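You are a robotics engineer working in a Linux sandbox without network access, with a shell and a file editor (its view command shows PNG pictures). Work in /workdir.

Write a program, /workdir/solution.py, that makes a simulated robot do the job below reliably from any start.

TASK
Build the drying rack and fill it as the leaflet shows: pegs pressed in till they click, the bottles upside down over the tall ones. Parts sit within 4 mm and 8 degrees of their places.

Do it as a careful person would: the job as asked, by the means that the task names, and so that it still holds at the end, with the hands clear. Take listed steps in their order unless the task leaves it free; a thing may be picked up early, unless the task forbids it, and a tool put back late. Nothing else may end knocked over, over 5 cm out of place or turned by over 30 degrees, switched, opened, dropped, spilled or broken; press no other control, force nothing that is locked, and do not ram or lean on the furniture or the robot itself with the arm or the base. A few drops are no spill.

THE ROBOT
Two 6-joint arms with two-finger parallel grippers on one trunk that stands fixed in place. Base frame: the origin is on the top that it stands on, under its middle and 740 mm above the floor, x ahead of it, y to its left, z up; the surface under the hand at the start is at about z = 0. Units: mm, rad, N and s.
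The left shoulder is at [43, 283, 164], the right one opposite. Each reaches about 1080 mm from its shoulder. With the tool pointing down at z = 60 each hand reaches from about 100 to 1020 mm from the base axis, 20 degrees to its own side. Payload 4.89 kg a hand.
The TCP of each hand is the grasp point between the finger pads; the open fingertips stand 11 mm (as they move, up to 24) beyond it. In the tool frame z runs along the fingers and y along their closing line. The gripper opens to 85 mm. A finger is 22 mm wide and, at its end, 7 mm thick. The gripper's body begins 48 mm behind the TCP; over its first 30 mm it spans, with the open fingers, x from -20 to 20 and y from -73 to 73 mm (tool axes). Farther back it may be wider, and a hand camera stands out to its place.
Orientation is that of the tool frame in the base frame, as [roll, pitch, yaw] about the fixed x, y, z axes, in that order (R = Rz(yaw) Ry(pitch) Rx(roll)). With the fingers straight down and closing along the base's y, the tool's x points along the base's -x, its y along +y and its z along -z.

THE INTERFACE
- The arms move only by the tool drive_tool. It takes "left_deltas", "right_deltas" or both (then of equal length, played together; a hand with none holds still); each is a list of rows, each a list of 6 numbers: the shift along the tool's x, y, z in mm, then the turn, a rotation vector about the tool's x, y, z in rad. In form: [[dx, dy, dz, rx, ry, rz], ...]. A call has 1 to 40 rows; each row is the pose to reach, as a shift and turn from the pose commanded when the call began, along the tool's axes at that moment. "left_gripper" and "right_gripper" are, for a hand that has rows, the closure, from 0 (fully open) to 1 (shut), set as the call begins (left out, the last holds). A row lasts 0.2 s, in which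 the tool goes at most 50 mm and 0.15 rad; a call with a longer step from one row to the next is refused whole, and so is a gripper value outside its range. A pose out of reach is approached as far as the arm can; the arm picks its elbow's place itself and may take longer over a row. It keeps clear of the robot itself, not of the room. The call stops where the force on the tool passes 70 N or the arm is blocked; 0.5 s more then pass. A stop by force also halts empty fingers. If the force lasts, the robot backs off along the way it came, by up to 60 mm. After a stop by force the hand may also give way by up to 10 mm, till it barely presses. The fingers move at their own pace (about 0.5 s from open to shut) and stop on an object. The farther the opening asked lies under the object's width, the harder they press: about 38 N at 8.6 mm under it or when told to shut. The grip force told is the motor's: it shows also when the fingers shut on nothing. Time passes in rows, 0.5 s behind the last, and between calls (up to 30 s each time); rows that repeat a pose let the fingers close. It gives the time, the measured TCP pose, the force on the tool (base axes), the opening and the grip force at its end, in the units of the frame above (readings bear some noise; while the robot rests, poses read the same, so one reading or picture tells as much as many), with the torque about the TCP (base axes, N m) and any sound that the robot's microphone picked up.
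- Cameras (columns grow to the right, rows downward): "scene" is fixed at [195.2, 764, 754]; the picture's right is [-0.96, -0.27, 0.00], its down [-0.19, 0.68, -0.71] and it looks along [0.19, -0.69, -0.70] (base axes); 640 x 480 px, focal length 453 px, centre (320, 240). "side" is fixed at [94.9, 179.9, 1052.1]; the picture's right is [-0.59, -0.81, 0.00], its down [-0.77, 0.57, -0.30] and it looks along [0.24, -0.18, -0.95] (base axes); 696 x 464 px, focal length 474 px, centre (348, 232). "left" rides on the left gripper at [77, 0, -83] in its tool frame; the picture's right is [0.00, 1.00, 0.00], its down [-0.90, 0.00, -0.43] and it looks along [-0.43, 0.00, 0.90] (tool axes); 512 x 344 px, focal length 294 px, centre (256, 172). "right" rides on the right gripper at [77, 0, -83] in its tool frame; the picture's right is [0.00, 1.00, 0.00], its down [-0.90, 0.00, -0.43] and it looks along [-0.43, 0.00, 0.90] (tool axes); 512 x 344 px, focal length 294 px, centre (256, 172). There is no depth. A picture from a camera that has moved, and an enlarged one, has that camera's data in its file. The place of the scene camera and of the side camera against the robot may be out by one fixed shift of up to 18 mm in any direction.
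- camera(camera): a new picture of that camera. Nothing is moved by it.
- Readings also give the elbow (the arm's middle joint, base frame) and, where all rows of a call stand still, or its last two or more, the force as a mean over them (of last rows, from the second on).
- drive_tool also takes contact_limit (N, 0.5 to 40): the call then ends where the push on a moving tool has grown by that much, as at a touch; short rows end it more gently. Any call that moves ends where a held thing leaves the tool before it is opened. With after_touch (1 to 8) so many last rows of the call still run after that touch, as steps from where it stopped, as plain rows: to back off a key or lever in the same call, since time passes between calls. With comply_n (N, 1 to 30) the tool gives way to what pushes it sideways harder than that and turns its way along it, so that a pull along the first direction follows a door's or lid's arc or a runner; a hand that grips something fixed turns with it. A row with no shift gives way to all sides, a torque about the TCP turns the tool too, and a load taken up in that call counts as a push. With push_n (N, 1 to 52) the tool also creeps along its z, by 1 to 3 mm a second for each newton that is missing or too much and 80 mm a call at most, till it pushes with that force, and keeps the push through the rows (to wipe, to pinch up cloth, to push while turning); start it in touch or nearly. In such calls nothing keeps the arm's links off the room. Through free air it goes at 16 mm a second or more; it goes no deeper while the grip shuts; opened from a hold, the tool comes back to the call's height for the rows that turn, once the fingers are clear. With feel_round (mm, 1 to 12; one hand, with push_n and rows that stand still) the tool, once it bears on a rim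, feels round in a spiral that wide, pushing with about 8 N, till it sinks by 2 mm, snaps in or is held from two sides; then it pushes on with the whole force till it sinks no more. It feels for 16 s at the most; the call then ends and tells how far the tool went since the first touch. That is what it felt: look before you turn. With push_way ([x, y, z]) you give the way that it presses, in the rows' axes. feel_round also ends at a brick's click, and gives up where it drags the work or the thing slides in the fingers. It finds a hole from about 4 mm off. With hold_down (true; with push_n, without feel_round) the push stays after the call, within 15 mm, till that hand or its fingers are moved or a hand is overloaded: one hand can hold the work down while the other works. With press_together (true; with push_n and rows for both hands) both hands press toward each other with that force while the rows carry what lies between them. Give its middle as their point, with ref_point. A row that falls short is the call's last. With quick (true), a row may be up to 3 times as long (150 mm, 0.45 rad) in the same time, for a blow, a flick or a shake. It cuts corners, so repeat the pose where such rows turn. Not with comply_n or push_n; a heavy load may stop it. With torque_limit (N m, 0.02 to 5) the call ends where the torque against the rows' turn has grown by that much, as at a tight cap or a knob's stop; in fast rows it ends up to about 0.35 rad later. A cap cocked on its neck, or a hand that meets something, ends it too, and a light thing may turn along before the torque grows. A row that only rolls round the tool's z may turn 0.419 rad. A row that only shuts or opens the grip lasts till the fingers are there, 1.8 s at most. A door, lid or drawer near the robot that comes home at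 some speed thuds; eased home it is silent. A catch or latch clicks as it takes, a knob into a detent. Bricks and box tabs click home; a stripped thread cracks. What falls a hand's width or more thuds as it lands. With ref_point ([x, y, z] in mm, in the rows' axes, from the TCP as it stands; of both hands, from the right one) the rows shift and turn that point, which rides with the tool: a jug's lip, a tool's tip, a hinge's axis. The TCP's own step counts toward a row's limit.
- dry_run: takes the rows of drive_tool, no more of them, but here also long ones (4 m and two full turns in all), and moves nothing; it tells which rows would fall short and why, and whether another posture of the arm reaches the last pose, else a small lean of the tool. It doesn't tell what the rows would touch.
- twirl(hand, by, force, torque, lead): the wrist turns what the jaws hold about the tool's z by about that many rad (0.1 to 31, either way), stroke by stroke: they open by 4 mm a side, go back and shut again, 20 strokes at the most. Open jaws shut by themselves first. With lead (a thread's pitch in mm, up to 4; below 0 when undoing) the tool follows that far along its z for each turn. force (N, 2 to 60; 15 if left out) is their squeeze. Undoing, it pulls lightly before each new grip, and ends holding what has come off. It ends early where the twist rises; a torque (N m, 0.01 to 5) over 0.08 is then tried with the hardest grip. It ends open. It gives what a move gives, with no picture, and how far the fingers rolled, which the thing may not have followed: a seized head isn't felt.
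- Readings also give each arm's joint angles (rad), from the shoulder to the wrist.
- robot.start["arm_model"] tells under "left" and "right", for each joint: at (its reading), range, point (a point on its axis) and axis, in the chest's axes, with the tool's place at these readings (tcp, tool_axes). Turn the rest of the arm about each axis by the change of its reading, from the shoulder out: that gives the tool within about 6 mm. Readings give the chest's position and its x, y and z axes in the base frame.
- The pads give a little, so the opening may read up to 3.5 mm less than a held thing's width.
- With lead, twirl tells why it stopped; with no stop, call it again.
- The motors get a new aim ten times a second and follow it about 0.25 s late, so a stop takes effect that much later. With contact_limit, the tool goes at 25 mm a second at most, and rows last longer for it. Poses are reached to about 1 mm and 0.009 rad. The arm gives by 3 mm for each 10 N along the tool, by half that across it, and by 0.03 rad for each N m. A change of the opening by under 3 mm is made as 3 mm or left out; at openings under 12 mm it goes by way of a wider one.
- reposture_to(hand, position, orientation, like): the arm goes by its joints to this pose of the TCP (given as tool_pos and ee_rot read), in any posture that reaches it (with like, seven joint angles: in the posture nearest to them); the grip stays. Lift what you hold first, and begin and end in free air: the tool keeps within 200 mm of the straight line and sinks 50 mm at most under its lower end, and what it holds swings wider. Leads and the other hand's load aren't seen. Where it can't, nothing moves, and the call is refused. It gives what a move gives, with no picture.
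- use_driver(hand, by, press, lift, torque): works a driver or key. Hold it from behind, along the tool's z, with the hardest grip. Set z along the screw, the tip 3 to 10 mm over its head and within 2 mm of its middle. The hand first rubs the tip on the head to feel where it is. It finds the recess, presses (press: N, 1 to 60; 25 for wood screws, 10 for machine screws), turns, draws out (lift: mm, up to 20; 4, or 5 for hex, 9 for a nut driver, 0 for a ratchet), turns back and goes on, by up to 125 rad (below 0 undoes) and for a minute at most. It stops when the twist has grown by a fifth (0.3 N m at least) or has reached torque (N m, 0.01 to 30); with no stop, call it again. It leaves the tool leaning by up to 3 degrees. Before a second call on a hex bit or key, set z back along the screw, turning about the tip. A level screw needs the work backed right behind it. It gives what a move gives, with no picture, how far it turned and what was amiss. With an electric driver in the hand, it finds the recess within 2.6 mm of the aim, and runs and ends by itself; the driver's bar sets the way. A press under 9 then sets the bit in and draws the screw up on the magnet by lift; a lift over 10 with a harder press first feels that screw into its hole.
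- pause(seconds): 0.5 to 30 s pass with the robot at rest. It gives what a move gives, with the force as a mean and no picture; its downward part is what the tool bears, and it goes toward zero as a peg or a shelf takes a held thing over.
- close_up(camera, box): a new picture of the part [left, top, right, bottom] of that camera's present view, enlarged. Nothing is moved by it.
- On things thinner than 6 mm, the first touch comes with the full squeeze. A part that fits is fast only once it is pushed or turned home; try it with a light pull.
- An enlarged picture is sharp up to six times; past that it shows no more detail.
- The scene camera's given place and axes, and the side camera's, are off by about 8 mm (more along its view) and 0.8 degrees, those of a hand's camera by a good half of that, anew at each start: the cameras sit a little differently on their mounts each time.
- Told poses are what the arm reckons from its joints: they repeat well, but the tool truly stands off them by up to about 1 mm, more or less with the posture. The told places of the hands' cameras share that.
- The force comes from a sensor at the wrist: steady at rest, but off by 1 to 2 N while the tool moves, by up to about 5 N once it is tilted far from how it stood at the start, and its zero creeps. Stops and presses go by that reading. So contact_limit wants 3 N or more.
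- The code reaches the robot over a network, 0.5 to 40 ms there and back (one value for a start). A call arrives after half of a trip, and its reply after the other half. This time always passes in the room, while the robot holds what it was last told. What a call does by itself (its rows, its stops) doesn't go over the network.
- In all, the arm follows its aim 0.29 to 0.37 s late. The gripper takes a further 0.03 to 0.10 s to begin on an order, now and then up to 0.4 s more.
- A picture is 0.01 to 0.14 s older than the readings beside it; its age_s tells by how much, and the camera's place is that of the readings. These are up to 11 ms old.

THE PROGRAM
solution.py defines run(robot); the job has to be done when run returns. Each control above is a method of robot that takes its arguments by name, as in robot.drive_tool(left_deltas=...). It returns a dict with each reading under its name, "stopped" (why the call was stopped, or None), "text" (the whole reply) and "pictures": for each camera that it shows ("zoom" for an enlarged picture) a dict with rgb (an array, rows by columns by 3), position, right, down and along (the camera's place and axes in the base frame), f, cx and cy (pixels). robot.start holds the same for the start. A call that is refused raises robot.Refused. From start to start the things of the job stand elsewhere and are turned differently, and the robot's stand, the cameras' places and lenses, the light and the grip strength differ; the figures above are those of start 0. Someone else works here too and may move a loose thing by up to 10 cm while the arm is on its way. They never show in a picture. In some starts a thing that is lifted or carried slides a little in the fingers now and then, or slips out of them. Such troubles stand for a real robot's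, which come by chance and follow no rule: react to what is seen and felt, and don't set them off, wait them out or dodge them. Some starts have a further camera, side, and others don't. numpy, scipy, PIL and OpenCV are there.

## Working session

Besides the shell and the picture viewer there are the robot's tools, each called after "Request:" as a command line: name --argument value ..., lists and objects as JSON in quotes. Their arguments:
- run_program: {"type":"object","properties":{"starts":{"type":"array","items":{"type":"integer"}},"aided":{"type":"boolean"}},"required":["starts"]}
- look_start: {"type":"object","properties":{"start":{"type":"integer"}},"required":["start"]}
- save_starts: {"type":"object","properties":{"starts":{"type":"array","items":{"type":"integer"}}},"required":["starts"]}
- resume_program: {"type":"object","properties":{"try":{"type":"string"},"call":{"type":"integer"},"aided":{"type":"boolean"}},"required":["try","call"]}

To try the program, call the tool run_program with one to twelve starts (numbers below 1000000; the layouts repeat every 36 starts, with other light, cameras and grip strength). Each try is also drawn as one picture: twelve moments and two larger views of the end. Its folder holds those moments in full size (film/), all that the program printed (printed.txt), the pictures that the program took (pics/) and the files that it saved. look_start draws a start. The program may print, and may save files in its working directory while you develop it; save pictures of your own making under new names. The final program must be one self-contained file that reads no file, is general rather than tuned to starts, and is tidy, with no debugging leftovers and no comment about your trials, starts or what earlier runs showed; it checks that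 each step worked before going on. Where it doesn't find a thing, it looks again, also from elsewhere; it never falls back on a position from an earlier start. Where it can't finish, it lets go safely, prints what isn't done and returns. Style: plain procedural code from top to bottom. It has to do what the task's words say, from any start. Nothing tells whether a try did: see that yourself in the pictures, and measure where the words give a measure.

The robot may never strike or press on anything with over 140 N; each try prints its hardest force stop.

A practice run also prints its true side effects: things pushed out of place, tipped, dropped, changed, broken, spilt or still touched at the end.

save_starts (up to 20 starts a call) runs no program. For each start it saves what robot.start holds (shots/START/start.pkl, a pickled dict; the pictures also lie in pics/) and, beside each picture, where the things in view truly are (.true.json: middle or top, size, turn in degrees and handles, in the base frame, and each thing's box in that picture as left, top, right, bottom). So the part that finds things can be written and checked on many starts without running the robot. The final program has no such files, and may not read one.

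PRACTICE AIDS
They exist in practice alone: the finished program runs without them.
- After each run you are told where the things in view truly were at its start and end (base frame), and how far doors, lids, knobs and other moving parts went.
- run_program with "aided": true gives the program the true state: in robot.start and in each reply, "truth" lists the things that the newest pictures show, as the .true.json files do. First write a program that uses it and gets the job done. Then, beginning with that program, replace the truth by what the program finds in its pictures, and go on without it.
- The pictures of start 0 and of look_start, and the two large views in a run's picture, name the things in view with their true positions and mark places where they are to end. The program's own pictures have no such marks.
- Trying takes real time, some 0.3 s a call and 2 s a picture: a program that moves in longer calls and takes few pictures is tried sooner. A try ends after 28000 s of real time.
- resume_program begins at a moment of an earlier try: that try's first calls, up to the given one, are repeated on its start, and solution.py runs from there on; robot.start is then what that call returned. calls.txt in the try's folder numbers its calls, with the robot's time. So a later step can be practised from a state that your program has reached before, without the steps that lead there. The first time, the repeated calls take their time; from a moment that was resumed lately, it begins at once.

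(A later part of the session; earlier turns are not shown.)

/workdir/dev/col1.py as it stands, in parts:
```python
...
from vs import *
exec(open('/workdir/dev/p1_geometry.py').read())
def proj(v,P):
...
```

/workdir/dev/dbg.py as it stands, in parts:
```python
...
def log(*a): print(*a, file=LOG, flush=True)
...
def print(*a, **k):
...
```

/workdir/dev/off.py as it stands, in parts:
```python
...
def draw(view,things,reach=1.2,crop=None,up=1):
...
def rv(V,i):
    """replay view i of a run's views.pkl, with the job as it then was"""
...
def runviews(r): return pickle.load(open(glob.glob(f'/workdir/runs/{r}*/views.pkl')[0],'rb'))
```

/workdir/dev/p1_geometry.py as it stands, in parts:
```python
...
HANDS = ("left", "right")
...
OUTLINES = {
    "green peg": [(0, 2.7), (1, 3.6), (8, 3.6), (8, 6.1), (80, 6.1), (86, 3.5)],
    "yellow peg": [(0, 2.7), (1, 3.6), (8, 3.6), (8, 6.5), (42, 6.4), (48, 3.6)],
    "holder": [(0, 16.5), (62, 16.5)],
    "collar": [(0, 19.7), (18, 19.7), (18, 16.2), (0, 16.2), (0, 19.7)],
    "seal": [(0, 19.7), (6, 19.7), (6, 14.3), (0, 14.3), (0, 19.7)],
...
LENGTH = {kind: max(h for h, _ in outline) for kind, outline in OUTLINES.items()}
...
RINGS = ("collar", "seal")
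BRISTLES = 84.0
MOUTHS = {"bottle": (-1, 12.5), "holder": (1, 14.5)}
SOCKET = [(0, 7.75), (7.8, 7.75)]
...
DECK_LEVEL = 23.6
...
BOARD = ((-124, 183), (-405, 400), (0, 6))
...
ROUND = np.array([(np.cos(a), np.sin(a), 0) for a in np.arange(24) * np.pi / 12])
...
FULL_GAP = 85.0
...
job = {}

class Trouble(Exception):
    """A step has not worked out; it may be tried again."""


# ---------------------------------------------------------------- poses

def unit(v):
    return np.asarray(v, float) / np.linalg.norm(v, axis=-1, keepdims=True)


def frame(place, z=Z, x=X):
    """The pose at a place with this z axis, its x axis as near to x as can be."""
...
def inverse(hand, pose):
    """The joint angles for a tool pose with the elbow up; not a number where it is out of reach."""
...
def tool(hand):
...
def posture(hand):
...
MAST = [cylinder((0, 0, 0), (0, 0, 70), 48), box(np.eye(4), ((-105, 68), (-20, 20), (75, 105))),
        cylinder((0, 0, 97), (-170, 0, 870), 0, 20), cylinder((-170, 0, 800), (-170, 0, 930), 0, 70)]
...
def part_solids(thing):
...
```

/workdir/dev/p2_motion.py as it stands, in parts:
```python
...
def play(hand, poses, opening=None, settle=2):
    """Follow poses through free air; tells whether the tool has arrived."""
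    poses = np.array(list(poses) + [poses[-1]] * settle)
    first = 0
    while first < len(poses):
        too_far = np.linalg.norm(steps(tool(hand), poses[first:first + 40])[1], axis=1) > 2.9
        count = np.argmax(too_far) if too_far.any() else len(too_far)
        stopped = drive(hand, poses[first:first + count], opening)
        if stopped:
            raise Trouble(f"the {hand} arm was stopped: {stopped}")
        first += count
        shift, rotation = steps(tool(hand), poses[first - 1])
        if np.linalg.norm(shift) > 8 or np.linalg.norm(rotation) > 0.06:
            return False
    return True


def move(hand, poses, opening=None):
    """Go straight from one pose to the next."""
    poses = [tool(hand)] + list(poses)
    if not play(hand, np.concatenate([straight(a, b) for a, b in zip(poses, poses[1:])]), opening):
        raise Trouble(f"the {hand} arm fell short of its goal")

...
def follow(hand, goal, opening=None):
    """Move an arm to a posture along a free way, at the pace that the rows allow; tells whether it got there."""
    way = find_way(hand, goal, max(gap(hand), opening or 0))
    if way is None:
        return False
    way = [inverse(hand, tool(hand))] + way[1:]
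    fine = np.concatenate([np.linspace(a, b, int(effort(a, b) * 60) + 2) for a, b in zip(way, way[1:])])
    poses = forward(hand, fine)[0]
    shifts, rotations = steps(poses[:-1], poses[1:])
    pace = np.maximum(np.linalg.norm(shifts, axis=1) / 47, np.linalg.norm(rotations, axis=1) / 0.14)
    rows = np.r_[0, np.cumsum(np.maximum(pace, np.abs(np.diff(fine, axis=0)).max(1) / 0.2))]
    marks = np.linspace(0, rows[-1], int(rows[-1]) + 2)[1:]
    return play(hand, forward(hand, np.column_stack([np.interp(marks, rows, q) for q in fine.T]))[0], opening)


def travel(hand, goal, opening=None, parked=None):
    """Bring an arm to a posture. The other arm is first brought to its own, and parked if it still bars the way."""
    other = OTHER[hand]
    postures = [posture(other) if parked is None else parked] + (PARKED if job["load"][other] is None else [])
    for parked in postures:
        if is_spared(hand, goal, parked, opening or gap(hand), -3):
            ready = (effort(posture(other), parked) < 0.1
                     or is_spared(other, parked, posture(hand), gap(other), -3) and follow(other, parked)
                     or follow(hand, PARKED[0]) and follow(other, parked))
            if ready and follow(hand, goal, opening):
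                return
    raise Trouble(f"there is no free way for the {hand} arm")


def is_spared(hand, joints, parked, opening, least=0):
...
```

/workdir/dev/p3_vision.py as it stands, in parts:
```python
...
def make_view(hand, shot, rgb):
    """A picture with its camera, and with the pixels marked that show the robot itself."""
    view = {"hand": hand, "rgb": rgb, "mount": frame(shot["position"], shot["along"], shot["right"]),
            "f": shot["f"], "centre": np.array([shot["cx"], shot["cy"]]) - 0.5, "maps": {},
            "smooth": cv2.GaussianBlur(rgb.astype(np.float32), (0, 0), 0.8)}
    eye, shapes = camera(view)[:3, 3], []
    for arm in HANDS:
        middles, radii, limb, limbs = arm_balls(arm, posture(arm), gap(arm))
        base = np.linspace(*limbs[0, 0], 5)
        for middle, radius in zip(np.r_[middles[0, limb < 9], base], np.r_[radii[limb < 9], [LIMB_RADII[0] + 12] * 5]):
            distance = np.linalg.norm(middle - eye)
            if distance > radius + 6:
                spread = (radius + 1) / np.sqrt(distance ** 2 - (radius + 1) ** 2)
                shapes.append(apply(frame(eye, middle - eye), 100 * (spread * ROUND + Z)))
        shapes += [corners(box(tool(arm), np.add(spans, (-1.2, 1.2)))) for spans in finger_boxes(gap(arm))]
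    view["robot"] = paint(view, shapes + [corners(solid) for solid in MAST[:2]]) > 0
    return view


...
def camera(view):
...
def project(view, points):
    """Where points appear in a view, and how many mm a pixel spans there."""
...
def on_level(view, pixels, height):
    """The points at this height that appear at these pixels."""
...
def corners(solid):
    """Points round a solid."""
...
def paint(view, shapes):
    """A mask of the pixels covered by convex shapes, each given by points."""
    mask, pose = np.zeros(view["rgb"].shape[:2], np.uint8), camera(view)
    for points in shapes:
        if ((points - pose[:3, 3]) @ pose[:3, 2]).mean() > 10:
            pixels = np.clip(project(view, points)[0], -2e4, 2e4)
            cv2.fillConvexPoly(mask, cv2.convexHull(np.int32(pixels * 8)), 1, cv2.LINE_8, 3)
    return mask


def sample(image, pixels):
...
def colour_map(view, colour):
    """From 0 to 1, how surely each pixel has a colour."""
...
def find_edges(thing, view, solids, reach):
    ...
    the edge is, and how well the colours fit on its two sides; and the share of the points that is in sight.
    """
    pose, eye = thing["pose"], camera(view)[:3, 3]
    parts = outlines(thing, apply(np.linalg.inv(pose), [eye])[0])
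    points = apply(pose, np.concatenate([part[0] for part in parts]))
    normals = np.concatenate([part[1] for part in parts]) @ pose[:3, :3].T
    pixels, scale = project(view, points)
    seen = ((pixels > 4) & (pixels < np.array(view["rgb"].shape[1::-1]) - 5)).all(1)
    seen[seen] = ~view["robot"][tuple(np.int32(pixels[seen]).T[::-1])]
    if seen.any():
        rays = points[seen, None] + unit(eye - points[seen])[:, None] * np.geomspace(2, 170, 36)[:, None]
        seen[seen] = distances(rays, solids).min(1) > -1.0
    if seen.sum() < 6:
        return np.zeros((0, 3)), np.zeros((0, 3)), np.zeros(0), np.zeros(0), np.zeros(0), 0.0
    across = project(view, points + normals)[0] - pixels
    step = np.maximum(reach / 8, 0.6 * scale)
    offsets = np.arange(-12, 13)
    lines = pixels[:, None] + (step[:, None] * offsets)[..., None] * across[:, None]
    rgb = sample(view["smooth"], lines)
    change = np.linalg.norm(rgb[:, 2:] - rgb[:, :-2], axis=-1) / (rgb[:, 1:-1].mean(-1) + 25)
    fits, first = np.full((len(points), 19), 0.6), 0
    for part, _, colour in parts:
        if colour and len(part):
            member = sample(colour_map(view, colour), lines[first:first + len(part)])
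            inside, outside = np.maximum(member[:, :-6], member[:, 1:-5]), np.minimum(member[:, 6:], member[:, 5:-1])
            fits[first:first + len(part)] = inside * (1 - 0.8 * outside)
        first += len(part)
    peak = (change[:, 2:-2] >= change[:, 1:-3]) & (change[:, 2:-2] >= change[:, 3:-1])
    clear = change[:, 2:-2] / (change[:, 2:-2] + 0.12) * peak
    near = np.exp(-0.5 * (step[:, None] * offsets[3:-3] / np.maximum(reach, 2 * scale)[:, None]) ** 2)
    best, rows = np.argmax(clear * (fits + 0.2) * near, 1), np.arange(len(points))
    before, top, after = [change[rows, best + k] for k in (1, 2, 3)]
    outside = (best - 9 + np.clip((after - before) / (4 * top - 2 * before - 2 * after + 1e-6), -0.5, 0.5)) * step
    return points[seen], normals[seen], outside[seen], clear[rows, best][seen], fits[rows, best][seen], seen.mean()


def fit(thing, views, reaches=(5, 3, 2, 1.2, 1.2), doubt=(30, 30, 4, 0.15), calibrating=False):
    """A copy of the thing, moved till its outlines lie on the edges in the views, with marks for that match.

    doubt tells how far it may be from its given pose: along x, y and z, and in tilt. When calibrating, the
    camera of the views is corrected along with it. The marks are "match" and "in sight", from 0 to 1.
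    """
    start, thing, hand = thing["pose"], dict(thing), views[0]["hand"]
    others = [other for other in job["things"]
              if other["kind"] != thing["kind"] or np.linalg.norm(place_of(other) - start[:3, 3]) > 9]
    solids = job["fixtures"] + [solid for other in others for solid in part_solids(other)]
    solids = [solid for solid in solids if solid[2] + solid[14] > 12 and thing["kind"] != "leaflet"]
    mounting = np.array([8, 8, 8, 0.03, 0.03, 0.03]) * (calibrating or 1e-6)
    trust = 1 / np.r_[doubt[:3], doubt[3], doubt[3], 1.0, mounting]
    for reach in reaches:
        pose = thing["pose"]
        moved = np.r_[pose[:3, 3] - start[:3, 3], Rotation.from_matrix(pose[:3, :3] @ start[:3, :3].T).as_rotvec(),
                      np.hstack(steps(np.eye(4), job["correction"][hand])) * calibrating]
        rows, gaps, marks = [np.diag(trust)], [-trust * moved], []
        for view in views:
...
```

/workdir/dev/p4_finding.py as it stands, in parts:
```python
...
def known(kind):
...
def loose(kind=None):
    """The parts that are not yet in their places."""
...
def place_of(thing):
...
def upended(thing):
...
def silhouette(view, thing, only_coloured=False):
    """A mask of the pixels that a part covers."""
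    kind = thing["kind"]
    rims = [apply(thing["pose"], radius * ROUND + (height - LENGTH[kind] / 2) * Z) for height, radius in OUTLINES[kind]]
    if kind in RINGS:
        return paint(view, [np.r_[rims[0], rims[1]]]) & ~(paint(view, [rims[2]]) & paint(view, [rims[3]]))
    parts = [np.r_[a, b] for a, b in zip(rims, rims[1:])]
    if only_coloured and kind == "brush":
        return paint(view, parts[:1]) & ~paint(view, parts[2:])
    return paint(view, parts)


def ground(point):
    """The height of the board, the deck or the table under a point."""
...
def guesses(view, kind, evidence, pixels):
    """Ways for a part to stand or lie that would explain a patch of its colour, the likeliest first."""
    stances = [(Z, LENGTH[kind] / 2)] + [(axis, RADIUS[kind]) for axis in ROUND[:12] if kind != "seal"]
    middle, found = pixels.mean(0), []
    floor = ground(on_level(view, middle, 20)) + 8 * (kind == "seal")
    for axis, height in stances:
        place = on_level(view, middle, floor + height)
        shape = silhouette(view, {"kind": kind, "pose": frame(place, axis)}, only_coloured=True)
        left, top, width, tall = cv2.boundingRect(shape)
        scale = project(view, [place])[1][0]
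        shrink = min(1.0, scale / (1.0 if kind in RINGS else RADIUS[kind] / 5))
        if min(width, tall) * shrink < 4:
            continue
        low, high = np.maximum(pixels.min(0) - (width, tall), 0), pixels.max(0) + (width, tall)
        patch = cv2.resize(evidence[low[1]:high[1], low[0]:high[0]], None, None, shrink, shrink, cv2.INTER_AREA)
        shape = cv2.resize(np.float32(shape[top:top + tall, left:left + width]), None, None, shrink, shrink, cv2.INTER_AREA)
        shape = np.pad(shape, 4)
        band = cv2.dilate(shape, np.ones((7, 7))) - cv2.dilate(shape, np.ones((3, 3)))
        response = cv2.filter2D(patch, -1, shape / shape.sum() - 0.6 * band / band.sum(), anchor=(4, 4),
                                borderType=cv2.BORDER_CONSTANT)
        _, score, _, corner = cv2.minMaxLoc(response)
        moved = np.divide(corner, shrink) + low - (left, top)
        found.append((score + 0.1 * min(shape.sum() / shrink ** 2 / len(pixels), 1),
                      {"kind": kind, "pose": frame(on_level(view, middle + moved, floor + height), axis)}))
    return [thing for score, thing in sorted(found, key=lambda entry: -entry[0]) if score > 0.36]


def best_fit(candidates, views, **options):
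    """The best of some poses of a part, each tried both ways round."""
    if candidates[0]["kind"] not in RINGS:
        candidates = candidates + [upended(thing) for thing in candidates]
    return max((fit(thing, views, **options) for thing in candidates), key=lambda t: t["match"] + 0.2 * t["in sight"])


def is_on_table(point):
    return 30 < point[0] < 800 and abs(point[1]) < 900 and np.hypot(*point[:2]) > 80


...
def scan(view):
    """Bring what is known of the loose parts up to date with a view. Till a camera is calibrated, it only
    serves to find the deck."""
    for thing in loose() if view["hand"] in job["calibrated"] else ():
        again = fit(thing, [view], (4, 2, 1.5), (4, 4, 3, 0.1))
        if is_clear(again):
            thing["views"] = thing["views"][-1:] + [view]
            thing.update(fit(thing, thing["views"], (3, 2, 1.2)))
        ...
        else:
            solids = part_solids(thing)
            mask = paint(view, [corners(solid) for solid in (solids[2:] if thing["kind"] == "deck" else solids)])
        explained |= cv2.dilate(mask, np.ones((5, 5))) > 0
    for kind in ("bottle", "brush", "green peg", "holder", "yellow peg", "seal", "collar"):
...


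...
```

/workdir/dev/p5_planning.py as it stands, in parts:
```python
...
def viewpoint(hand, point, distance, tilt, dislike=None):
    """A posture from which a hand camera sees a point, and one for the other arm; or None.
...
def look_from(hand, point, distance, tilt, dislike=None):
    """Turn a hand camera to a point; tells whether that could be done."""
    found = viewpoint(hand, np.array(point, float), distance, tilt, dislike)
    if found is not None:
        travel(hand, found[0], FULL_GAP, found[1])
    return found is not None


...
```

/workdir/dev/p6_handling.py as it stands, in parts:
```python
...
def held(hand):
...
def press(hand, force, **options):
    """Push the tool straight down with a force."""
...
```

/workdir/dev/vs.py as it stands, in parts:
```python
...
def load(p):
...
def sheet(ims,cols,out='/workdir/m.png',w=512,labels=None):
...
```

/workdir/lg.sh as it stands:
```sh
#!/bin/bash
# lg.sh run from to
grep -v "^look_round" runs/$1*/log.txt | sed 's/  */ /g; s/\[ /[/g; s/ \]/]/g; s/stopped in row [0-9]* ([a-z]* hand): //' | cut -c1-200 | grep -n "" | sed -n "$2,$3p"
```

View /workdir/m.png

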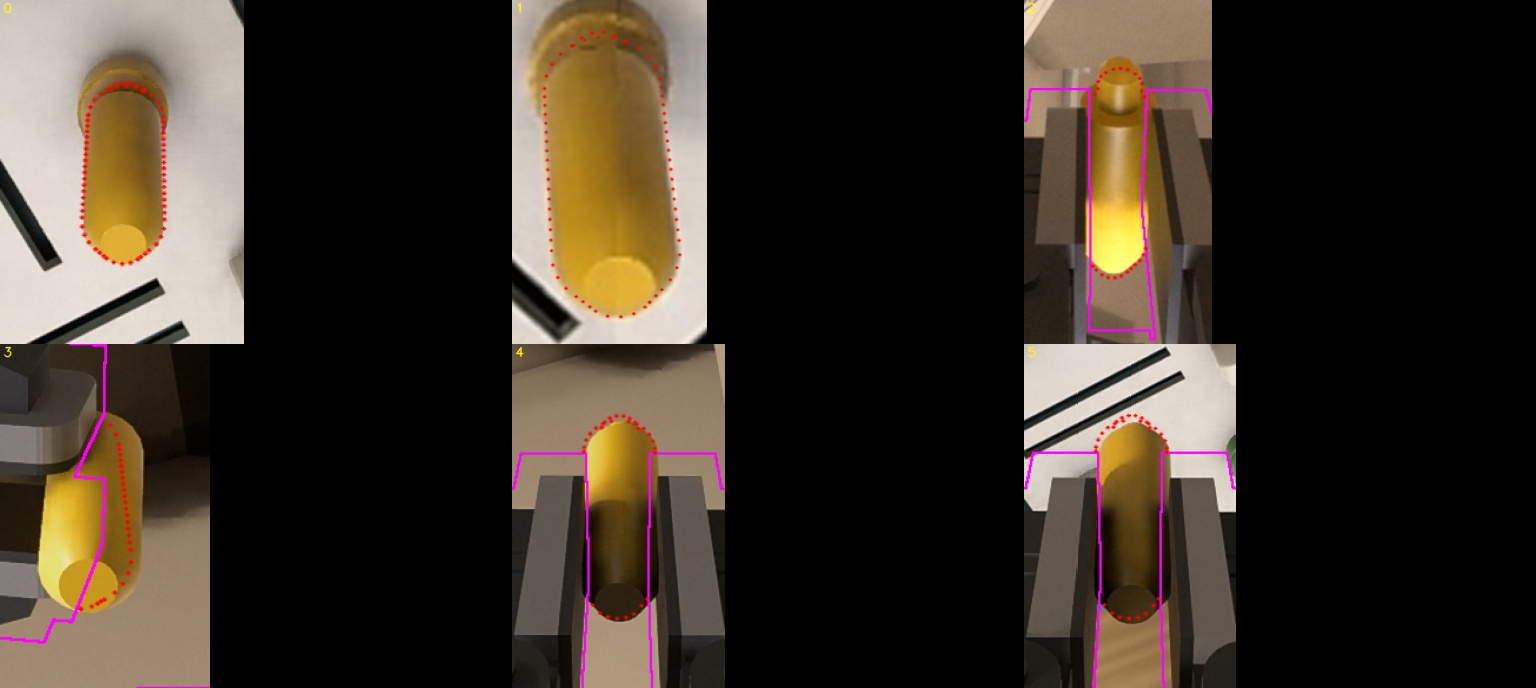

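```bash
cd /workdir && ./lg.sh 017 900 1700 | grep -v " scan v" | grep -v find_in_hand | cut -c1-175 | awk 'NR<=28 || /collar|seal|close| #[0-9]+ (left|right)/' | grep -v "holder v" | head -130
```

```text
908:put ['right', (40, -85)] #3669 t2892
910: fit refit_deck deck v[669] [321.38 -20.81 23.63] d[1.79 -2.7 0.] 0.0deg m0.26 s0.49 
911: #3679 right {'contact_limit': 5.0} pos [358.6 -103.3 66.9] F [0.6 -0.3 1.8] gap 32.8 grip 20.2 | touch
912: #3680 right {'push_n': 10, 'feel_round': 4} pos [358.3 -107.7 58.6] F [-0.4 0.7 1.6] gap 31.7 grip 19.1 | the right tool went since the first touch: [-0.2, -4.4, -8.4] / 
913: #3681 right {'push_n': 3} pos [358.7 -107.6 58.6] F [-0.6 0.7 3.8] gap 31.7 grip 19.1 | 
914: let go at [358.45 -107.35 54.75] tilt 0.4 lean 1 F [-0.6, 0.7, 3.8]
916:!! holder: the holder does not sit as it should #3685
917:take ['holder', (40, -85)] #3686 t2926
918: plan holder [358.44 -103.64 54.63] z[-0. -0. 1.] m0.00: right put lean 0 pitch 0 grip [0. 0. 5.18] open 41.0
920: plan holder [358.61 -106.53 54.51] z[-0.04 0.05 1.] m0.53: right put lean 4 pitch 0 grip [0. 0. 5.18] open 41.0
922:!! holder: the holder is no longer where it was #3693
923:take ['holder', (40, -85)] #3694 t2938
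925: plan holder [370.19 -127.04 22.84] z[-0.35 -0.93 -0.09] m0.50: None
927: plan holder [370.19 -127.04 22.84] z[-0.35 -0.93 -0.09] m0.50: None
929: plan holder [370.19 -127.04 22.84] z[-0.35 -0.93 -0.09] m0.50: None
940: plan holder [379.14 -171.07 21.43] z[0.29 -0.95 0.08] m0.62: right hand over lean 5 pitch 90 grip [7. 0. 11.18] open 41.0
955: plan holder [378.58 -170.06 21.51] z[0.3 -0.95 0.08] m0.64: right hand over lean 5 pitch 90 grip [7. 0. 11.18] open 41.0
970: plan holder [378.63 -171.03 21.39] z[0.3 -0.95 0.08] m0.63: right hand over lean 4 pitch 90 grip [7. 0. 11.18] open 41.0
985: plan holder [379.24 -173.16 21.29] z[0.29 -0.95 0.06] m0.60: right hand over lean 4 pitch 90 grip [7. 0. 11.18] open 41.0
988: plan holder [369.98 -127.13 22.91] z[-0.34 -0.94 -0.08] m0.52: right lay aside lean 25 pitch 115 grip [-26.28 0. 9.92] open 37.5
990:!! holder: the holder is no longer where it was #3981
991:take ['holder', (40, -85)] #3982 t3163
994: plan holder [370.26 -127.35 22.81] z[-0.35 -0.93 -0.1] m0.50: right lay aside lean 24 pitch 115 grip [-26.28 0. 9.92] open 37.5
1010: plan holder [378.99 -173.77 21.25] z[0.3 -0.95 0.03] m0.64: right hand over lean 2 pitch 90 grip [7. 0. 11.18] open 41.0
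1311:take ['collar', (-42, 81)] #5308 t4092
1312: plan collar [188.13 189.63 12.39] z[-0.21 -0.03 0.98] m0.81: right put lean 12 pitch 0 grip [0. 0. 15.47] open 47.4
1314: plan collar [187.91 189.42 12.31] z[-0.22 -0. 0.98] m0.79: right put lean 13 pitch 0 grip [0. 0. 14.47] open 47.4
1315: fit take collar v[1000] [188.42 189.34 12.99] d[0.51 -0.08 0.67] 2.9deg m0.70 s1.00 
1316: fit take collar v[999, 1000] [188.27 189.22 13.19] d[0.37 -0.19 0.88] 2.2deg m0.74 s1.00 
1317: fit take collar v[1001] [187.61 188.93 13.25] d[-0.67 -0.29 0.05] 0.9deg m0.76 s1.00 
1318: fit take collar v[999, 1000, 1001] [188.15 189.17 12.96] d[-0.12 -0.05 -0.24] 0.2deg m0.72 s1.00 
1319: close right True err [-0.42 -0.85 -0.31] gap 38.1 grip 19.1 F [-0.1, -0.4, 1.4]
1320: fit check_grip collar v[1002] [174.3 187.5 125.7] d[-0.18 0.06 -0.61] 1.3deg m0.90 s0.70 
1322: fit check_grip collar v[1003] [278.76 63.46 148.07] d[-0.25 0.31 -0.15] 1.4deg m0.88 s0.70 
1324: #5336 right {'contact_limit': 5.0} pos [277.9 60. 46.4] F [0.6 0.2 1.5] gap 38.1 grip 19.5 | touch
1326: fit is_seated collar v[1005] [276.76 60.06 32.63] d[-0.67 0.52 -0.01] 0.0deg m0.70 s0.94 
1328:take ['collar', (-42, 27)] #5340 t4139
1329: plan collar [270.55 291.87 14.31] z[0.01 -0.03 1.] m0.82: right put lean 2 pitch 0 grip [0. 0. 16.47] open 47.4
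1331: plan collar [270.46 291.56 14.72] z[-0.01 -0.03 1.] m0.82: right put lean 2 pitch 0 grip [0. 0. 15.47] open 47.4
1332: fit take collar v[1007] [270.32 291.71 14.91] d[-0.14 0.14 0.19] 0.5deg m0.74 s1.00 
1333: fit take collar v[1006, 1007] [270.38 291.6 14.93] d[-0.08 0.04 0.21] 0.5deg m0.76 s1.00 
1334: fit take collar v[1008] [270.41 291.74 14.36] d[0.03 0.14 -0.57] 0.4deg m0.74 s1.00 
1335: fit take collar v[1006, 1007, 1008] [270.4 291.61 14.75] d[0.02 0.01 -0.18] 0.1deg m0.75 s1.00 
1336: close right True err [-0.37 0.37 0.12] gap 39.2 grip 19.2 F [0.4, -0.3, 0.9]
1337: fit check_grip collar v[1009] [269.6 290.8 128.5] d[0.49 0.15 -1.15] 0.6deg m0.88 s0.72 
1339: fit check_grip collar v[1010] [279.33 5.52 146.86] d[0.47 0.14 -0.99] 0.5deg m0.86 s0.72 
1341: #5371 right {'contact_limit': 5.0} pos [277. 5.8 54.3] F [-0.4 0.4 0.6] gap 38.1 grip 16.9 | touch
1342:!! collar: the collar does not go into its place #5372
1344: fit check_grip collar v[1012] [278.42 7.28 145.48] d[1.2 1.21 -2.67] 4.5deg m0.32 s0.71 
1346:!! collar: the collar has slid in the right hand #5376
1348: fit check_grip collar v[1014] [263.01 -3.26 145.22] d[1.05 0.44 -0.6] 0.3deg m0.93 s0.65 
1350: #5389 right {'contact_limit': 5.0} pos [272.6 2.2 57.6] F [-0.3 0. 0.4] gap 38.1 grip 19.2 | touch
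1351:!! collar: the collar does not go into its place #5390
1353: fit check_grip collar v[1016] [264.01 -2.34 145.52] d[1.19 0.64 -0.4] 3.7deg m0.92 s0.62 
1355:!! collar: the collar has slid in the right hand #5394
1357: #5398 right {'contact_limit': 4} pos [449.4 160.5 31.2] F [0.9 0.3 2.] gap 38.1 grip 19.1 | touch
1359:take ['collar', (-42, 27)] #5401 t4248
1360: plan collar [446.07 154.74 17.19] z[-0. -0. 1.] m0.00: left put lean 0 pitch 0 grip [0. 0. 12.47] open 47.4
1362: plan collar [447.43 157. 14.98] z[-0.02 -0. 1.] m0.79: left put lean 1 pitch 0 grip [0. 0. 15.47] open 47.4
1363: fit take collar v[1019] [447.81 156.98 14.81] d[0.39 -0.02 -0.17] 4.5deg m0.66 s1.00 
1364: fit take collar v[1018, 1019] [447.77 157.03 14.37] d[0.35 0.03 -0.61] 2.1deg m0.69 s1.00 
1365: fit take collar v[1020] [447.4 156.97 14.84] d[-0.38 -0.06 0.46] 1.5deg m0.63 s1.00 
1366: fit take collar v[1018, 1019, 1020] [447.5 157.05 14.74] d[-0.27 0.02 0.37] 0.9deg m0.67 s1.00 
1367: close left True err [0.89 -0.27 0.16] gap 39.7 grip 25.8 F [-1.2, 2.1, 3.0]
1368: fit check_grip collar v[1021] [445.94 157.41 129.52] d[0.2 0.16 -0.22] 0.6deg m0.92 s0.73 
1370: fit check_grip collar v[1022] [278.04 5.46 148.31] d[0.37 0.15 -0.28] 0.6deg m0.92 s0.73 
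1372: #5430 left {'contact_limit': 5.0} pos [276.5 6.7 57.7] F [-1.9 2. 4.1] gap 39.7 grip 25.9 | touch
1373:!! collar: the collar does not go into its place #5431
1375: fit check_grip collar v[1024] [277.7 5.75 148.27] d[0.39 0.34 -0.52] 0.4deg m0.92 s0.73 
1378: #5441 left {'contact_limit': 5.0} pos [276.6 6.3 57.9] F [-1.3 2.1 4.1] gap 39.7 grip 25.9 | touch
1379:!! collar: the collar does not go into its place #5442
1381: fit check_grip collar v[1027] [277.18 6.31 148.77] d[0.55 0.17 -0.15] 0.6deg m0.92 s0.72 
1384: #5457 left {'contact_limit': 5.0} pos [276.5 5.7 57.9] F [-1. 2.1 3.6] gap 39.7 grip 25.6 | touch
1385:!! collar: the collar does not go into its place #5458
1387: fit check_grip collar v[1030] [277.4 6.42 147.86] d[0.53 0.15 0.01] 0.5deg m0.92 s0.73 
1390: #5473 left {'contact_limit': 5.0} pos [277.1 6.1 58.] F [-0.9 2.5 3.7] gap 39.7 grip 25.1 | touch
1391:!! collar: the collar does not go into its place #5474
1393: fit check_grip collar v[1033] [277.66 6.31 148.68] d[0.74 -0.29 -0.04] 0.7deg m0.94 s0.73 
1396: #5485 left {'contact_limit': 5.0} pos [276.5 5.7 58.1] F [-0.9 2.3 3.5] gap 39.7 grip 25.5 | touch
1397:!! collar: the collar does not go into its place #5486
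1399: fit check_grip collar v[1036] [277.1 6.45 148.46] d[0.47 0.36 -0.26] 0.5deg m0.92 s0.73 
1402: #5497 left {'contact_limit': 5.0} pos [277.1 6.2 58.] F [-0.8 2.3 3.7] gap 39.7 grip 26.1 | touch
1403:!! collar: the collar does not go into its place #5498
1405: fit check_grip collar v[1039] [277.12 6.77 148.51] d[0.39 -0.02 -0.2] 0.8deg m0.90 s0.73 
1408: #5513 left {'contact_limit': 5.0} pos [277. 5.7 58.3] F [-0.7 2. 3.8] gap 39.7 grip 25.1 | touch
1409:!! collar: the collar does not go into its place #5514
1411: fit check_grip collar v[1042] [276.91 6.48 148.4] d[0.67 0.15 -0.22] 0.8deg m0.92 s0.73 
1414: #5525 left {'contact_limit': 5.0} pos [277.1 5.4 58.] F [-0.5 2.5 3.8] gap 39.7 grip 25.5 | touch
1415:!! collar: the collar does not go into its place #5526
1417: fit check_grip collar v[1045] [277.39 6.42 148.5] d[0.67 0.21 -0.17] 0.7deg m0.92 s0.74 
1420: #5538 left {'contact_limit': 5.0} pos [276.2 5.7 57.9] F [-1.1 2.2 3.5] gap 39.7 grip 25.8 | touch
1421:!! collar: the collar does not go into its place #5539
1424: #5541 left {'contact_limit': 4} pos [447.7 155.4 30.1] F [-1. 2.6 3.2] gap 39.7 grip 25.5 | touch
1426:take ['seal', (-42, -27)] #5544 t4453
1427: plan seal [315.73 -200.49 17.22] z[-0. 0.03 1.] m0.82: right put lean 2 pitch 0 grip [0. 0. 20.47] open 47.4
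1429: plan seal [315.67 -200.61 16.91] z[-0.01 0.01 1.] m0.73: right put lean 1 pitch 0 grip [0. 0. 20.47] open 47.4
1430: fit take seal v[1049] [314.98 -200.33 17.88] d[-0.69 0.28 0.97] 0.3deg m0.96 s1.00 
1431: fit take seal v[1048, 1049] [315.41 -200.52 16.76] d[-0.26 0.09 -0.15] 1.1deg m0.79 s1.00 
1432: fit take seal v[1050] [314.87 -200.17 17.36] d[-0.54 0.35 0.61] 0.6deg m0.94 s1.00 
1433: fit take seal v[1048, 1049, 1050] [315.36 -200.41 16.58] d[-0.05 0.1 -0.17] 0.4deg m0.83 s1.00 
1434: close right True err [-0.36 0.35 -0.44] gap 36.0 grip 0.6 F [0.9, -0.2, 0.9]
1435:!! seal: the seal has slipped out of the right hand #5560
1436:take ['seal', (-42, -27)] #5562 t4491
1437: plan seal [315.69 -275.5 17.17] z[-0.01 0.02 1.] m0.81: right put lean 1 pitch 0 grip [0. 0. 18.47] open 47.4
1439: plan seal [315.82 -199.82 17.81] z[-0.01 -0.01 1.] m0.88: left put lean 1 pitch 0 grip [0. 0. 18.47] open 47.4
1441: plan seal [315.48 -275.43 16.99] z[-0. 0.02 1.] m0.82: right put lean 1 pitch 0 grip [0. 0. 20.47] open 47.4
1443: plan seal [315.38 -199.81 18.06] z[-0.01 -0. 1.] m0.90: left put lean 1 pitch 0 grip [0. 0. 18.47] open 47.4
1445: plan seal [315.34 -275.54 16.75] z[-0. 0.02 1.] m0.80: right put lean 1 pitch 0 grip [0. 0. 18.47] open 47.4
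1446: fit take seal v[1055] [315.13 -275.44 17.65] d[-0.21 0.1 0.89] 1.3deg m0.95 s1.00 
1447: fit take seal v[1053, 1055] [315.28 -275.41 17.13] d[-0.06 0.12 0.38] 1.0deg m0.84 s1.00 
1448: fit take seal v[1056] [314.67 -275.26 17.46] d[-0.61 0.16 0.33] 1.0deg m0.96 s1.00 
1449: fit take seal v[1053, 1055, 1056] [315.15 -275.36 17.] d[-0.13 0.06 -0.14] 0.4deg m0.85 s1.00 
1450: close right True err [-0.19 -0.01 0.07] gap 36.0 grip 0.8 F [0.1, -0.6, 1.4]
1451:!! seal: the seal has slipped out of the right hand #5593
1452:take ['seal', (-42, -27)] #5595 t4538
1455: plan seal [316.27 -198.78 17.03] z[0. 0.02 1.] m0.87: right put lean 1 pitch 0 grip [0. 0. 18.47] open 47.4
1457: plan seal [316.46 -199.41 16.35] z[-0.02 -0. 1.] m0.87: right put lean 1 pitch 0 grip [0. 0. 21.47] open 47.4
1458: fit take seal v[1060] [315.95 -200.17 17.82] d[-0.51 -0.76 1.47] 0.3deg m0.95 s1.00 
1459: fit take seal v[1059, 1060] [316.1 -200.13 17.46] d[-0.36 -0.71 1.11] 0.5deg m0.93 s1.00 
1460: fit take seal v[1061] [315.79 -200.22 17.37] d[-0.31 -0.09 -0.09] 0.2deg m0.96 s1.00 
1461: fit take seal v[1059, 1060, 1061] [316.02 -200.12 17.29] d[-0.08 0.01 -0.17] 0.0deg m0.92 s1.00 
1462: close right True err [0.23 -0.15 0.05] gap 36.8 grip 0.6 F [-0.1, -0.5, 0.7]
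1463: fit check_grip seal v[1062] [314.99 -200.88 132.8] d[-0.06 0.03 0.01] 0.0deg m0.11 s0.76 
1481: #5627 right {'contact_limit': 4} pos [460.9 55. 29.1] F [0.6 0.3 1.4] gap 36.0 grip 0.0 | touch
1483:!! seal: it is not clear how the seal lies in the right hand #5630
1484:take ['seal', (-42, -27)] #5631 t4603
1485: plan seal [460.64 55.01 7.68] z[0. -0. 1.] m0.00: None
1486: plan seal [315.39 -275.75 16.21] z[-0.03 0.01 1.] m0.85: right put lean 2 pitch 0 grip [0. 0. 18.47] open 47.4
1488: plan seal [316.59 -200.54 16.58] z[0.02 0.01 1.] m0.92: right put lean 1 pitch 0 grip [0. 0. 18.47] open 47.4
1490: plan seal [316.41 -200.32 16.55] z[0.02 0. 1.] m0.87: right put lean 1 pitch 0 grip [0. 0. 18.47] open 47.4
```

```bash
cd /workdir && cp -r dev /tmp/dev_bak3
python3 - <<'E'
import re
def sub(path, old, new, count=1):
    s=open(path).read()
    assert s.count(old)>=1, (path, old[:60])
    open(path,'w').write(s.replace(old,new,count))
P1,P2,P3,P4,P5,P6=[f'/workdir/dev/{n}.py' for n in ('p1_geometry','p2_motion','p3_vision','p4_finding','p5_planning','p6_handling')]
sub(P1,'"holder": (1, 14.5)}','"holder": (1, 13.5)}')
sub(P1,'''class Trouble(Exception):
    """A step has not worked out; it may be tried again."""
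''','''class Trouble(Exception):
    """A step has not worked out; it may be tried again."""


class Impasse(Exception):
    """The job cannot go on."""
''')
# motion
sub(P2,'''    way = [inverse(hand, tool(hand))] + way[1:]
''','''    exact = inverse(hand, tool(hand))
    way[0] = exact if np.isfinite(exact).all() else way[0]
''')
sub(P2,'''def travel(hand, goal, opening=None, parked=None):
    """Bring an arm to a posture. The other arm is first brought to its own, and parked if it still bars the way."""
''','''def try_travel(hand, goal, opening=None, parked=None):
    """Bring an arm to a posture, and tell whether it got there.

    The other arm is first brought to its own, and parked if it still bars the way.
    """
''')
sub(P2,'''                return
    raise Trouble(f"there is no free way for the {hand} arm")
''','''                return True
    return False


def travel(hand, goal, opening=None, parked=None):
    if not try_travel(hand, goal, opening, parked):
        raise Trouble(f"there is no free way for the {hand} arm")
''')
# vision: depth-aware robot mask
sub(P3,'''shapes.append(apply(frame(eye, middle - eye), 100 * (spread * ROUND + Z)))''','''shapes.append(apply(frame(eye, middle - eye), (distance - radius) * (spread * ROUND + Z)))''')
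sub(P3,'''    view["robot"] = paint(view, shapes + [corners(solid) for solid in MAST[:2]]) > 0
''','''    view["depth"] = paint(view, shapes + [corners(solid) for solid in MAST[:2]])
    view["robot"] = view["depth"] > 0
''')
sub(P3,'''    """A mask of the pixels covered by convex shapes, each given by points."""
    mask, pose = np.zeros(view["rgb"].shape[:2], np.uint8), camera(view)
    for points in shapes:
        if ((points - pose[:3, 3]) @ pose[:3, 2]).mean() > 10:
            pixels = np.clip(project(view, points)[0], -2e4, 2e4)
            cv2.fillConvexPoly(mask, cv2.convexHull(np.int32(pixels * 8)), 1, cv2.LINE_8, 3)
    return mask
''','''    """For each pixel, how far ahead the nearest of some convex shapes begins that covers it; 0 where none does."""
    depth, inward = np.zeros(view["rgb"].shape[:2], np.uint16), np.linalg.inv(camera(view))
    for local in sorted((apply(inward, points) for points in shapes), key=lambda local: -local[:, 2].min()):
        if unit(local.mean(0))[2] > 0.1:
            pixels = np.clip(view["centre"] + view["f"] * local[:, :2] / np.maximum(local[:, 2:], 1), -2e4, 2e4)
            cv2.fillConvexPoly(depth, cv2.convexHull(np.int32(pixels * 8)), max(local[:, 2].min(), 1), cv2.LINE_8, 3)
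    return depth
''')
sub(P3,'''    seen[seen] = ~view["robot"][tuple(np.int32(pixels[seen]).T[::-1])]
''','''    cover = view["depth"][tuple(np.int32(pixels[seen]).T[::-1])]
    seen[seen] = (cover == 0) | (cover > scale[seen] * view["f"])
''')
sub(P3,'''    solids = job["fixtures"] + [solid for other in others for solid in part_solids(other)]
''','''    others += [held(arm) for arm, load in job["load"].items() if load and load["kind"] != thing["kind"]]
    solids = job["fixtures"] + [solid for other in others for solid in part_solids(other)]
''')
# finding
sub(P4,'''        return paint(view, [np.r_[rims[0], rims[1]]]) & ~(paint(view, [rims[2]]) & paint(view, [rims[3]]))
    parts = [np.r_[a, b] for a, b in zip(rims, rims[1:])]
    if only_coloured and kind == "brush":
        return paint(view, parts[:1]) & ~paint(view, parts[2:])
    return paint(view, parts)
''','''        hole = np.logical_and(paint(view, [rims[2]]), paint(view, [rims[3]]))
        return np.uint8((paint(view, [np.r_[rims[0], rims[1]]]) > 0) & ~hole)
    parts = [np.r_[a, b] for a, b in zip(rims, rims[1:])]
    if only_coloured and kind == "brush":
        return np.uint8((paint(view, parts[:1]) > 0) & (paint(view, parts[2:]) == 0))
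    return np.uint8(paint(view, parts) > 0)
''')
sub(P4,'''    floor = ground(on_level(view, middle, 20)) + 8 * (kind == "seal")
    for axis, height in stances:
''','''    for axis, height in stances:
        floor = ground(on_level(view, middle, DECK_LEVEL / 2 + height))
        floor += 8 * (kind == "seal" and floor == BOARD[2][1])
''')
sub(P4,'''            solids = part_solids(thing)
            mask = paint(view, [corners(solid) for solid in (solids[2:] if thing["kind"] == "deck" else solids)])
''','''            coloured = {"deck": slice(2, None), "tray": slice(5 if loose("deck") else 4)}.get(thing["kind"], slice(1))
            mask = paint(view, [corners(solid) for solid in part_solids(thing)[coloured]])
''')
sub(P4,'''def is_on_table(point):''','''def right_way_round(thing, views):
    """A part, or the same upended if the views show it so. The holder is told by its mouth alone."""
    if thing["kind"] != "holder":
        return best_fit([thing], views, reaches=(3, 2, 1.2, 1.2))
    for view in views[::-1]:
        eye = apply(np.linalg.inv(thing["pose"]), [camera(view)[:3, 3]])[0]
        if abs(eye[2]) > LENGTH["holder"] / 2 + 0.45 * np.hypot(*eye[:2]):
            end = np.sign(eye[2]) * LENGTH["holder"] / 2 * Z
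            pixels = project(view, apply(thing["pose"], end + np.multiply.outer((10, 15), ROUND)))[0]
            inside, rim = sample(view["smooth"], pixels).sum(-1) + 10
            is_open = np.median(np.abs(np.log(inside / rim))) > 0.15
            return thing if is_open == (eye[2] > 0) else upended(thing)
    return thing


def is_on_table(point):''')
sub(P4,'''    if candidates[0]["kind"] not in RINGS:
''','''    if candidates[0]["kind"] not in RINGS + ("deck",):
''')
sub(P5,'''    found = viewpoint(hand, np.array(point, float), distance, tilt, dislike)
    if found is not None:
        travel(hand, found[0], FULL_GAP, found[1])
    return found is not None
''','''    found = None if job["load"][hand] else viewpoint(hand, np.array(point, float), distance, tilt, dislike)
    return found is not None and try_travel(hand, found[0], FULL_GAP, found[1])
''')
E
cat > /tmp/a.py <<'E'
exec(open('/workdir/dev/off.py').read())
V=runviews('017')
for R,L in ((16.5,62),(16.25,62),(16.0,62),(16.25,61),(16.25,63),(16.5,61),(16.75,62)):
    OUTLINES['holder']=[(0,R),(L,R)]; LENGTH['holder']=L
    out=[]
    for idx in ((648,649,650),(652,653),(654,655),(656,657),(660,661),(664,665),(666,667)):
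        ws=[rv(V,i) for i in idx]; th=([held(h) for h in HANDS if job['load'][h]] or known('holder'))[0]
        f=fit(th,ws,(4,3,2,1.2,1.2,1.2)); out.append(f"{f['match']:.2f}/{f['in sight']:.2f}")
    print(R,L,out)
OUTLINES['holder']=[(0,16.5),(62,16.5)]; LENGTH['holder']=62
ims=[]
for idx in ((648,649,650),(652,653),(656,657),(666,667)):
    ws=[rv(V,i) for i in idx]; th=([held(h) for h in HANDS if job['load'][h]] or known('holder'))[0]
    f=fit(th,ws,(4,3,2,1.2,1.2,1.2)); print(place_of(f),[ (round(fit(f,[w],(1.2,),(.01,.01,.01,.0001))['match'],2),place_of(fit(f,[w],(3,2,1.2,1.2)))-place_of(f)) for w in ws], right_way_round(f,ws) is f)
    ims+=[draw(w,[f],crop=30) for w in ws]
sheet(ims,3)
E
python3 /tmp/a.py
```

```text
16.5 62 ['0.55/1.00', '0.55/0.79', '0.59/0.71', '0.56/0.81', '0.58/0.77', '0.72/0.80', '0.50/0.69']
16.25 62 ['0.60/1.00', '0.55/0.80', '0.60/0.71', '0.57/0.81', '0.59/0.78', '0.72/0.81', '0.57/0.70']
16.0 62 ['0.64/1.00', '0.53/0.80', '0.60/0.71', '0.56/0.81', '0.59/0.78', '0.67/0.81', '0.58/0.70']
16.25 61 ['0.67/1.00', '0.56/0.79', '0.61/0.71', '0.58/0.81', '0.60/0.78', '0.72/0.81', '0.50/0.70']
16.25 63 ['0.47/1.00', '0.54/0.79', '0.59/0.71', '0.54/0.81', '0.58/0.77', '0.71/0.81', '0.52/0.70']
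16.5 61 ['0.62/1.00', '0.57/0.79', '0.61/0.70', '0.58/0.80', '0.60/0.78', '0.73/0.80', '0.50/0.70']
16.75 62 ['0.50/1.00', '0.54/0.79', '0.58/0.69', '0.53/0.80', '0.55/0.77', '0.68/0.80', '0.46/0.70']
[ 145.04 -278.     15.58] [(np.float64(0.58), array([-0.44, -1.77, -1.26])), (np.float64(0.56), array([ 1.44, -0.15, -3.98])), (np.float64(0.53), array([ 1.98, -0.02, -2.6 ]))] True
[464.32 157.78 346.09] [(np.float64(0.59), array([-0.04, -1.1 , -1.3 ])), (np.float64(0.52), array([ 1.61,  0.14, -0.6 ]))] True
[372.65 181.46 354.03] [(np.float64(0.67), array([-0.26, -0.41, -1.16])), (np.float64(0.46), array([ 1.87,  0.25, -0.84]))] True
[346.33 130.68 313.36] [(np.float64(0.58), array([ 3.59,  0.91, -4.27])), (np.float64(0.47), array([-1.73, -2.46, -1.56]))] True
```

View /workdir/m.png

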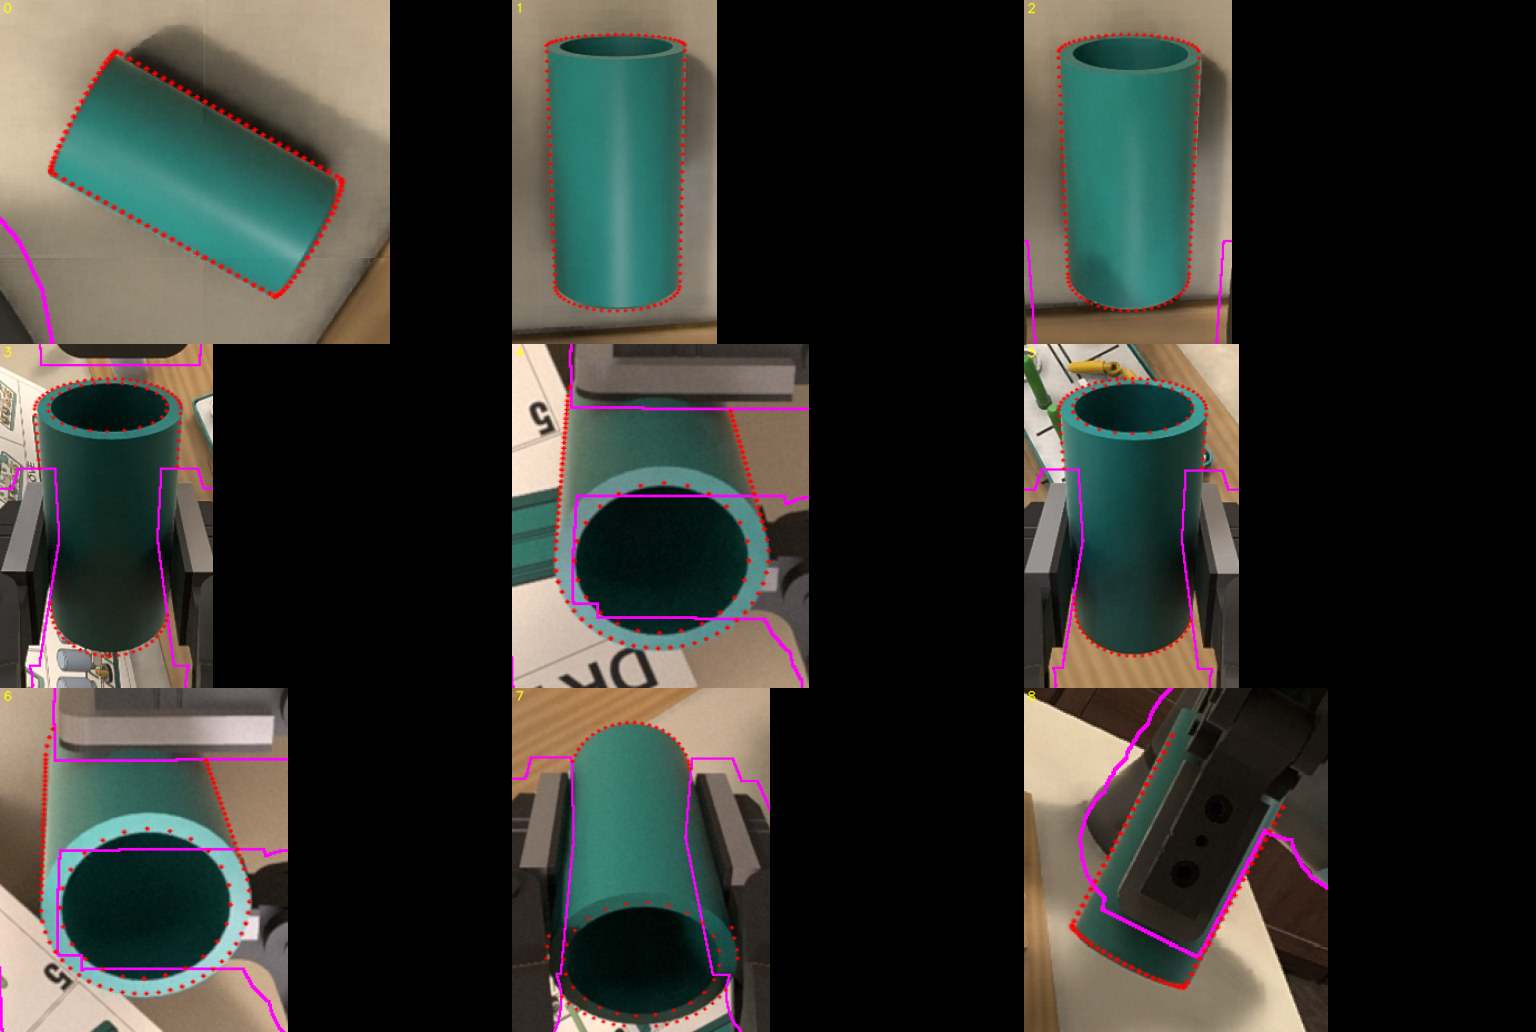

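```bash
cd /workdir && cat > dev/ed.py <<'E'
def sub(path, old, new, count=1):
    s=open(path).read()
    assert s.count(old)>=1, (path, old[:60])
    open(path,'w').write(s.replace(old,new,count))
def between(path, start, end, new):
    s=open(path).read(); i=s.index(start); j=s.index(end,i+1) if end else len(s)
    open(path,'w').write(s[:i]+new+s[j:])
P1,P2,P3,P4,P5,P6=[f'/workdir/dev/{n}.py' for n in ('p1_geometry','p2_motion','p3_vision','p4_finding','p5_planning','p6_handling')]
E
python3 - <<'E'
exec(open('/workdir/dev/ed.py').read())
sub(P3,'''    fits, first = np.full((len(points), 19), 0.6), 0
    for part, _, colour in parts:
        if colour and len(part):
            member = sample(colour_map(view, colour), lines[first:first + len(part)])
            inside, outside = np.maximum(member[:, :-6], member[:, 1:-5]), np.minimum(member[:, 6:], member[:, 5:-1])
            fits[first:first + len(part)] = inside * (1 - 0.8 * outside)
        first += len(part)
''','''    inside, contrast, core = np.full((len(points), 19), 0.6), np.ones((len(points), 19)), np.zeros(len(points))
    ends = np.cumsum([len(part[0]) for part in parts])
    for (part, _, colour), end in zip(parts, ends):
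        if colour and len(part):
            some = slice(end - len(part), end)
            member = sample(colour_map(view, colour), lines[some])
            inside[some] = np.maximum(member[:, :-6], member[:, 1:-5])
            contrast[some] = 1 - 0.8 * np.minimum(member[:, 6:], member[:, 5:-1])
            core[some] = sample(colour_map(view, colour), (pixels - 2.2 * across)[None, some])[0]
''')
sub(P3,'''np.argmax(clear * (fits + 0.2) * near, 1)''','''np.argmax(clear * (inside * contrast + 0.2) * near, 1)''')
sub(P3,'''    return points[seen], normals[seen], outside[seen], clear[rows, best][seen], fits[rows, best][seen], seen.mean()''',
'''    fits = np.maximum(inside[rows, best], 0.6 * core) * contrast[rows, best]
    return points[seen], normals[seen], outside[seen], clear[rows, best][seen], fits[seen], seen.mean()''')
E
cat > /tmp/a.py <<'E'
exec(open('/workdir/dev/off.py').read())
V=runviews('017')
sets=[]
for idx in ((648,649,650),(652,653),(654,655),(656,657),(660,661),(664,665),(666,667)):
    ws=[rv(V,i) for i in idx]; th=([held(h) for h in HANDS if job['load'][h]] or known('holder'))[0]; sets.append((ws,th,dict(job)))
for R,L,B in ((16.5,62,13.5),(16.25,62,13.2),(16.25,61,13.2),(16.25,60,13.2),(16.0,61,13.),(16.0,60,13.),(16.25,61,13.5),(16.25,61,12.9),(16.4,61.5,13.2)):
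    OUTLINES['holder']=[(0,R),(L,R)]; LENGTH['holder']=L; MOUTHS['holder']=(1,B)
    out=[]
    for ws,th,j in sets:
        job.update(j); f=fit(th,ws,(4,3,2,1.2,1.2,1.2)); out.append(f['match'])
    print(R,L,B,np.array(out),np.mean(out).round(3))
E
python3 /tmp/a.py
```

```text
16.5 62 13.5 [0.67 0.58 0.66 0.61 0.62 0.78 0.6 ] 0.647
16.25 62 13.2 [0.71 0.6  0.68 0.64 0.65 0.8  0.72] 0.686
16.25 61 13.2 [0.79 0.61 0.7  0.65 0.66 0.8  0.66] 0.696
16.25 60 13.2 [0.8  0.6  0.69 0.63 0.65 0.78 0.63] 0.683
16.0 61 13.0 [0.83 0.58 0.69 0.62 0.64 0.71 0.67] 0.677
16.0 60 13.0 [0.83 0.56 0.67 0.59 0.62 0.7  0.67] 0.664
16.25 61 13.5 [0.79 0.6  0.67 0.64 0.65 0.78 0.62] 0.678
16.25 61 12.9 [0.79 0.6  0.7  0.64 0.66 0.77 0.66] 0.688
16.4 61.5 13.2 [0.73 0.6  0.68 0.66 0.65 0.81 0.69] 0.69
```

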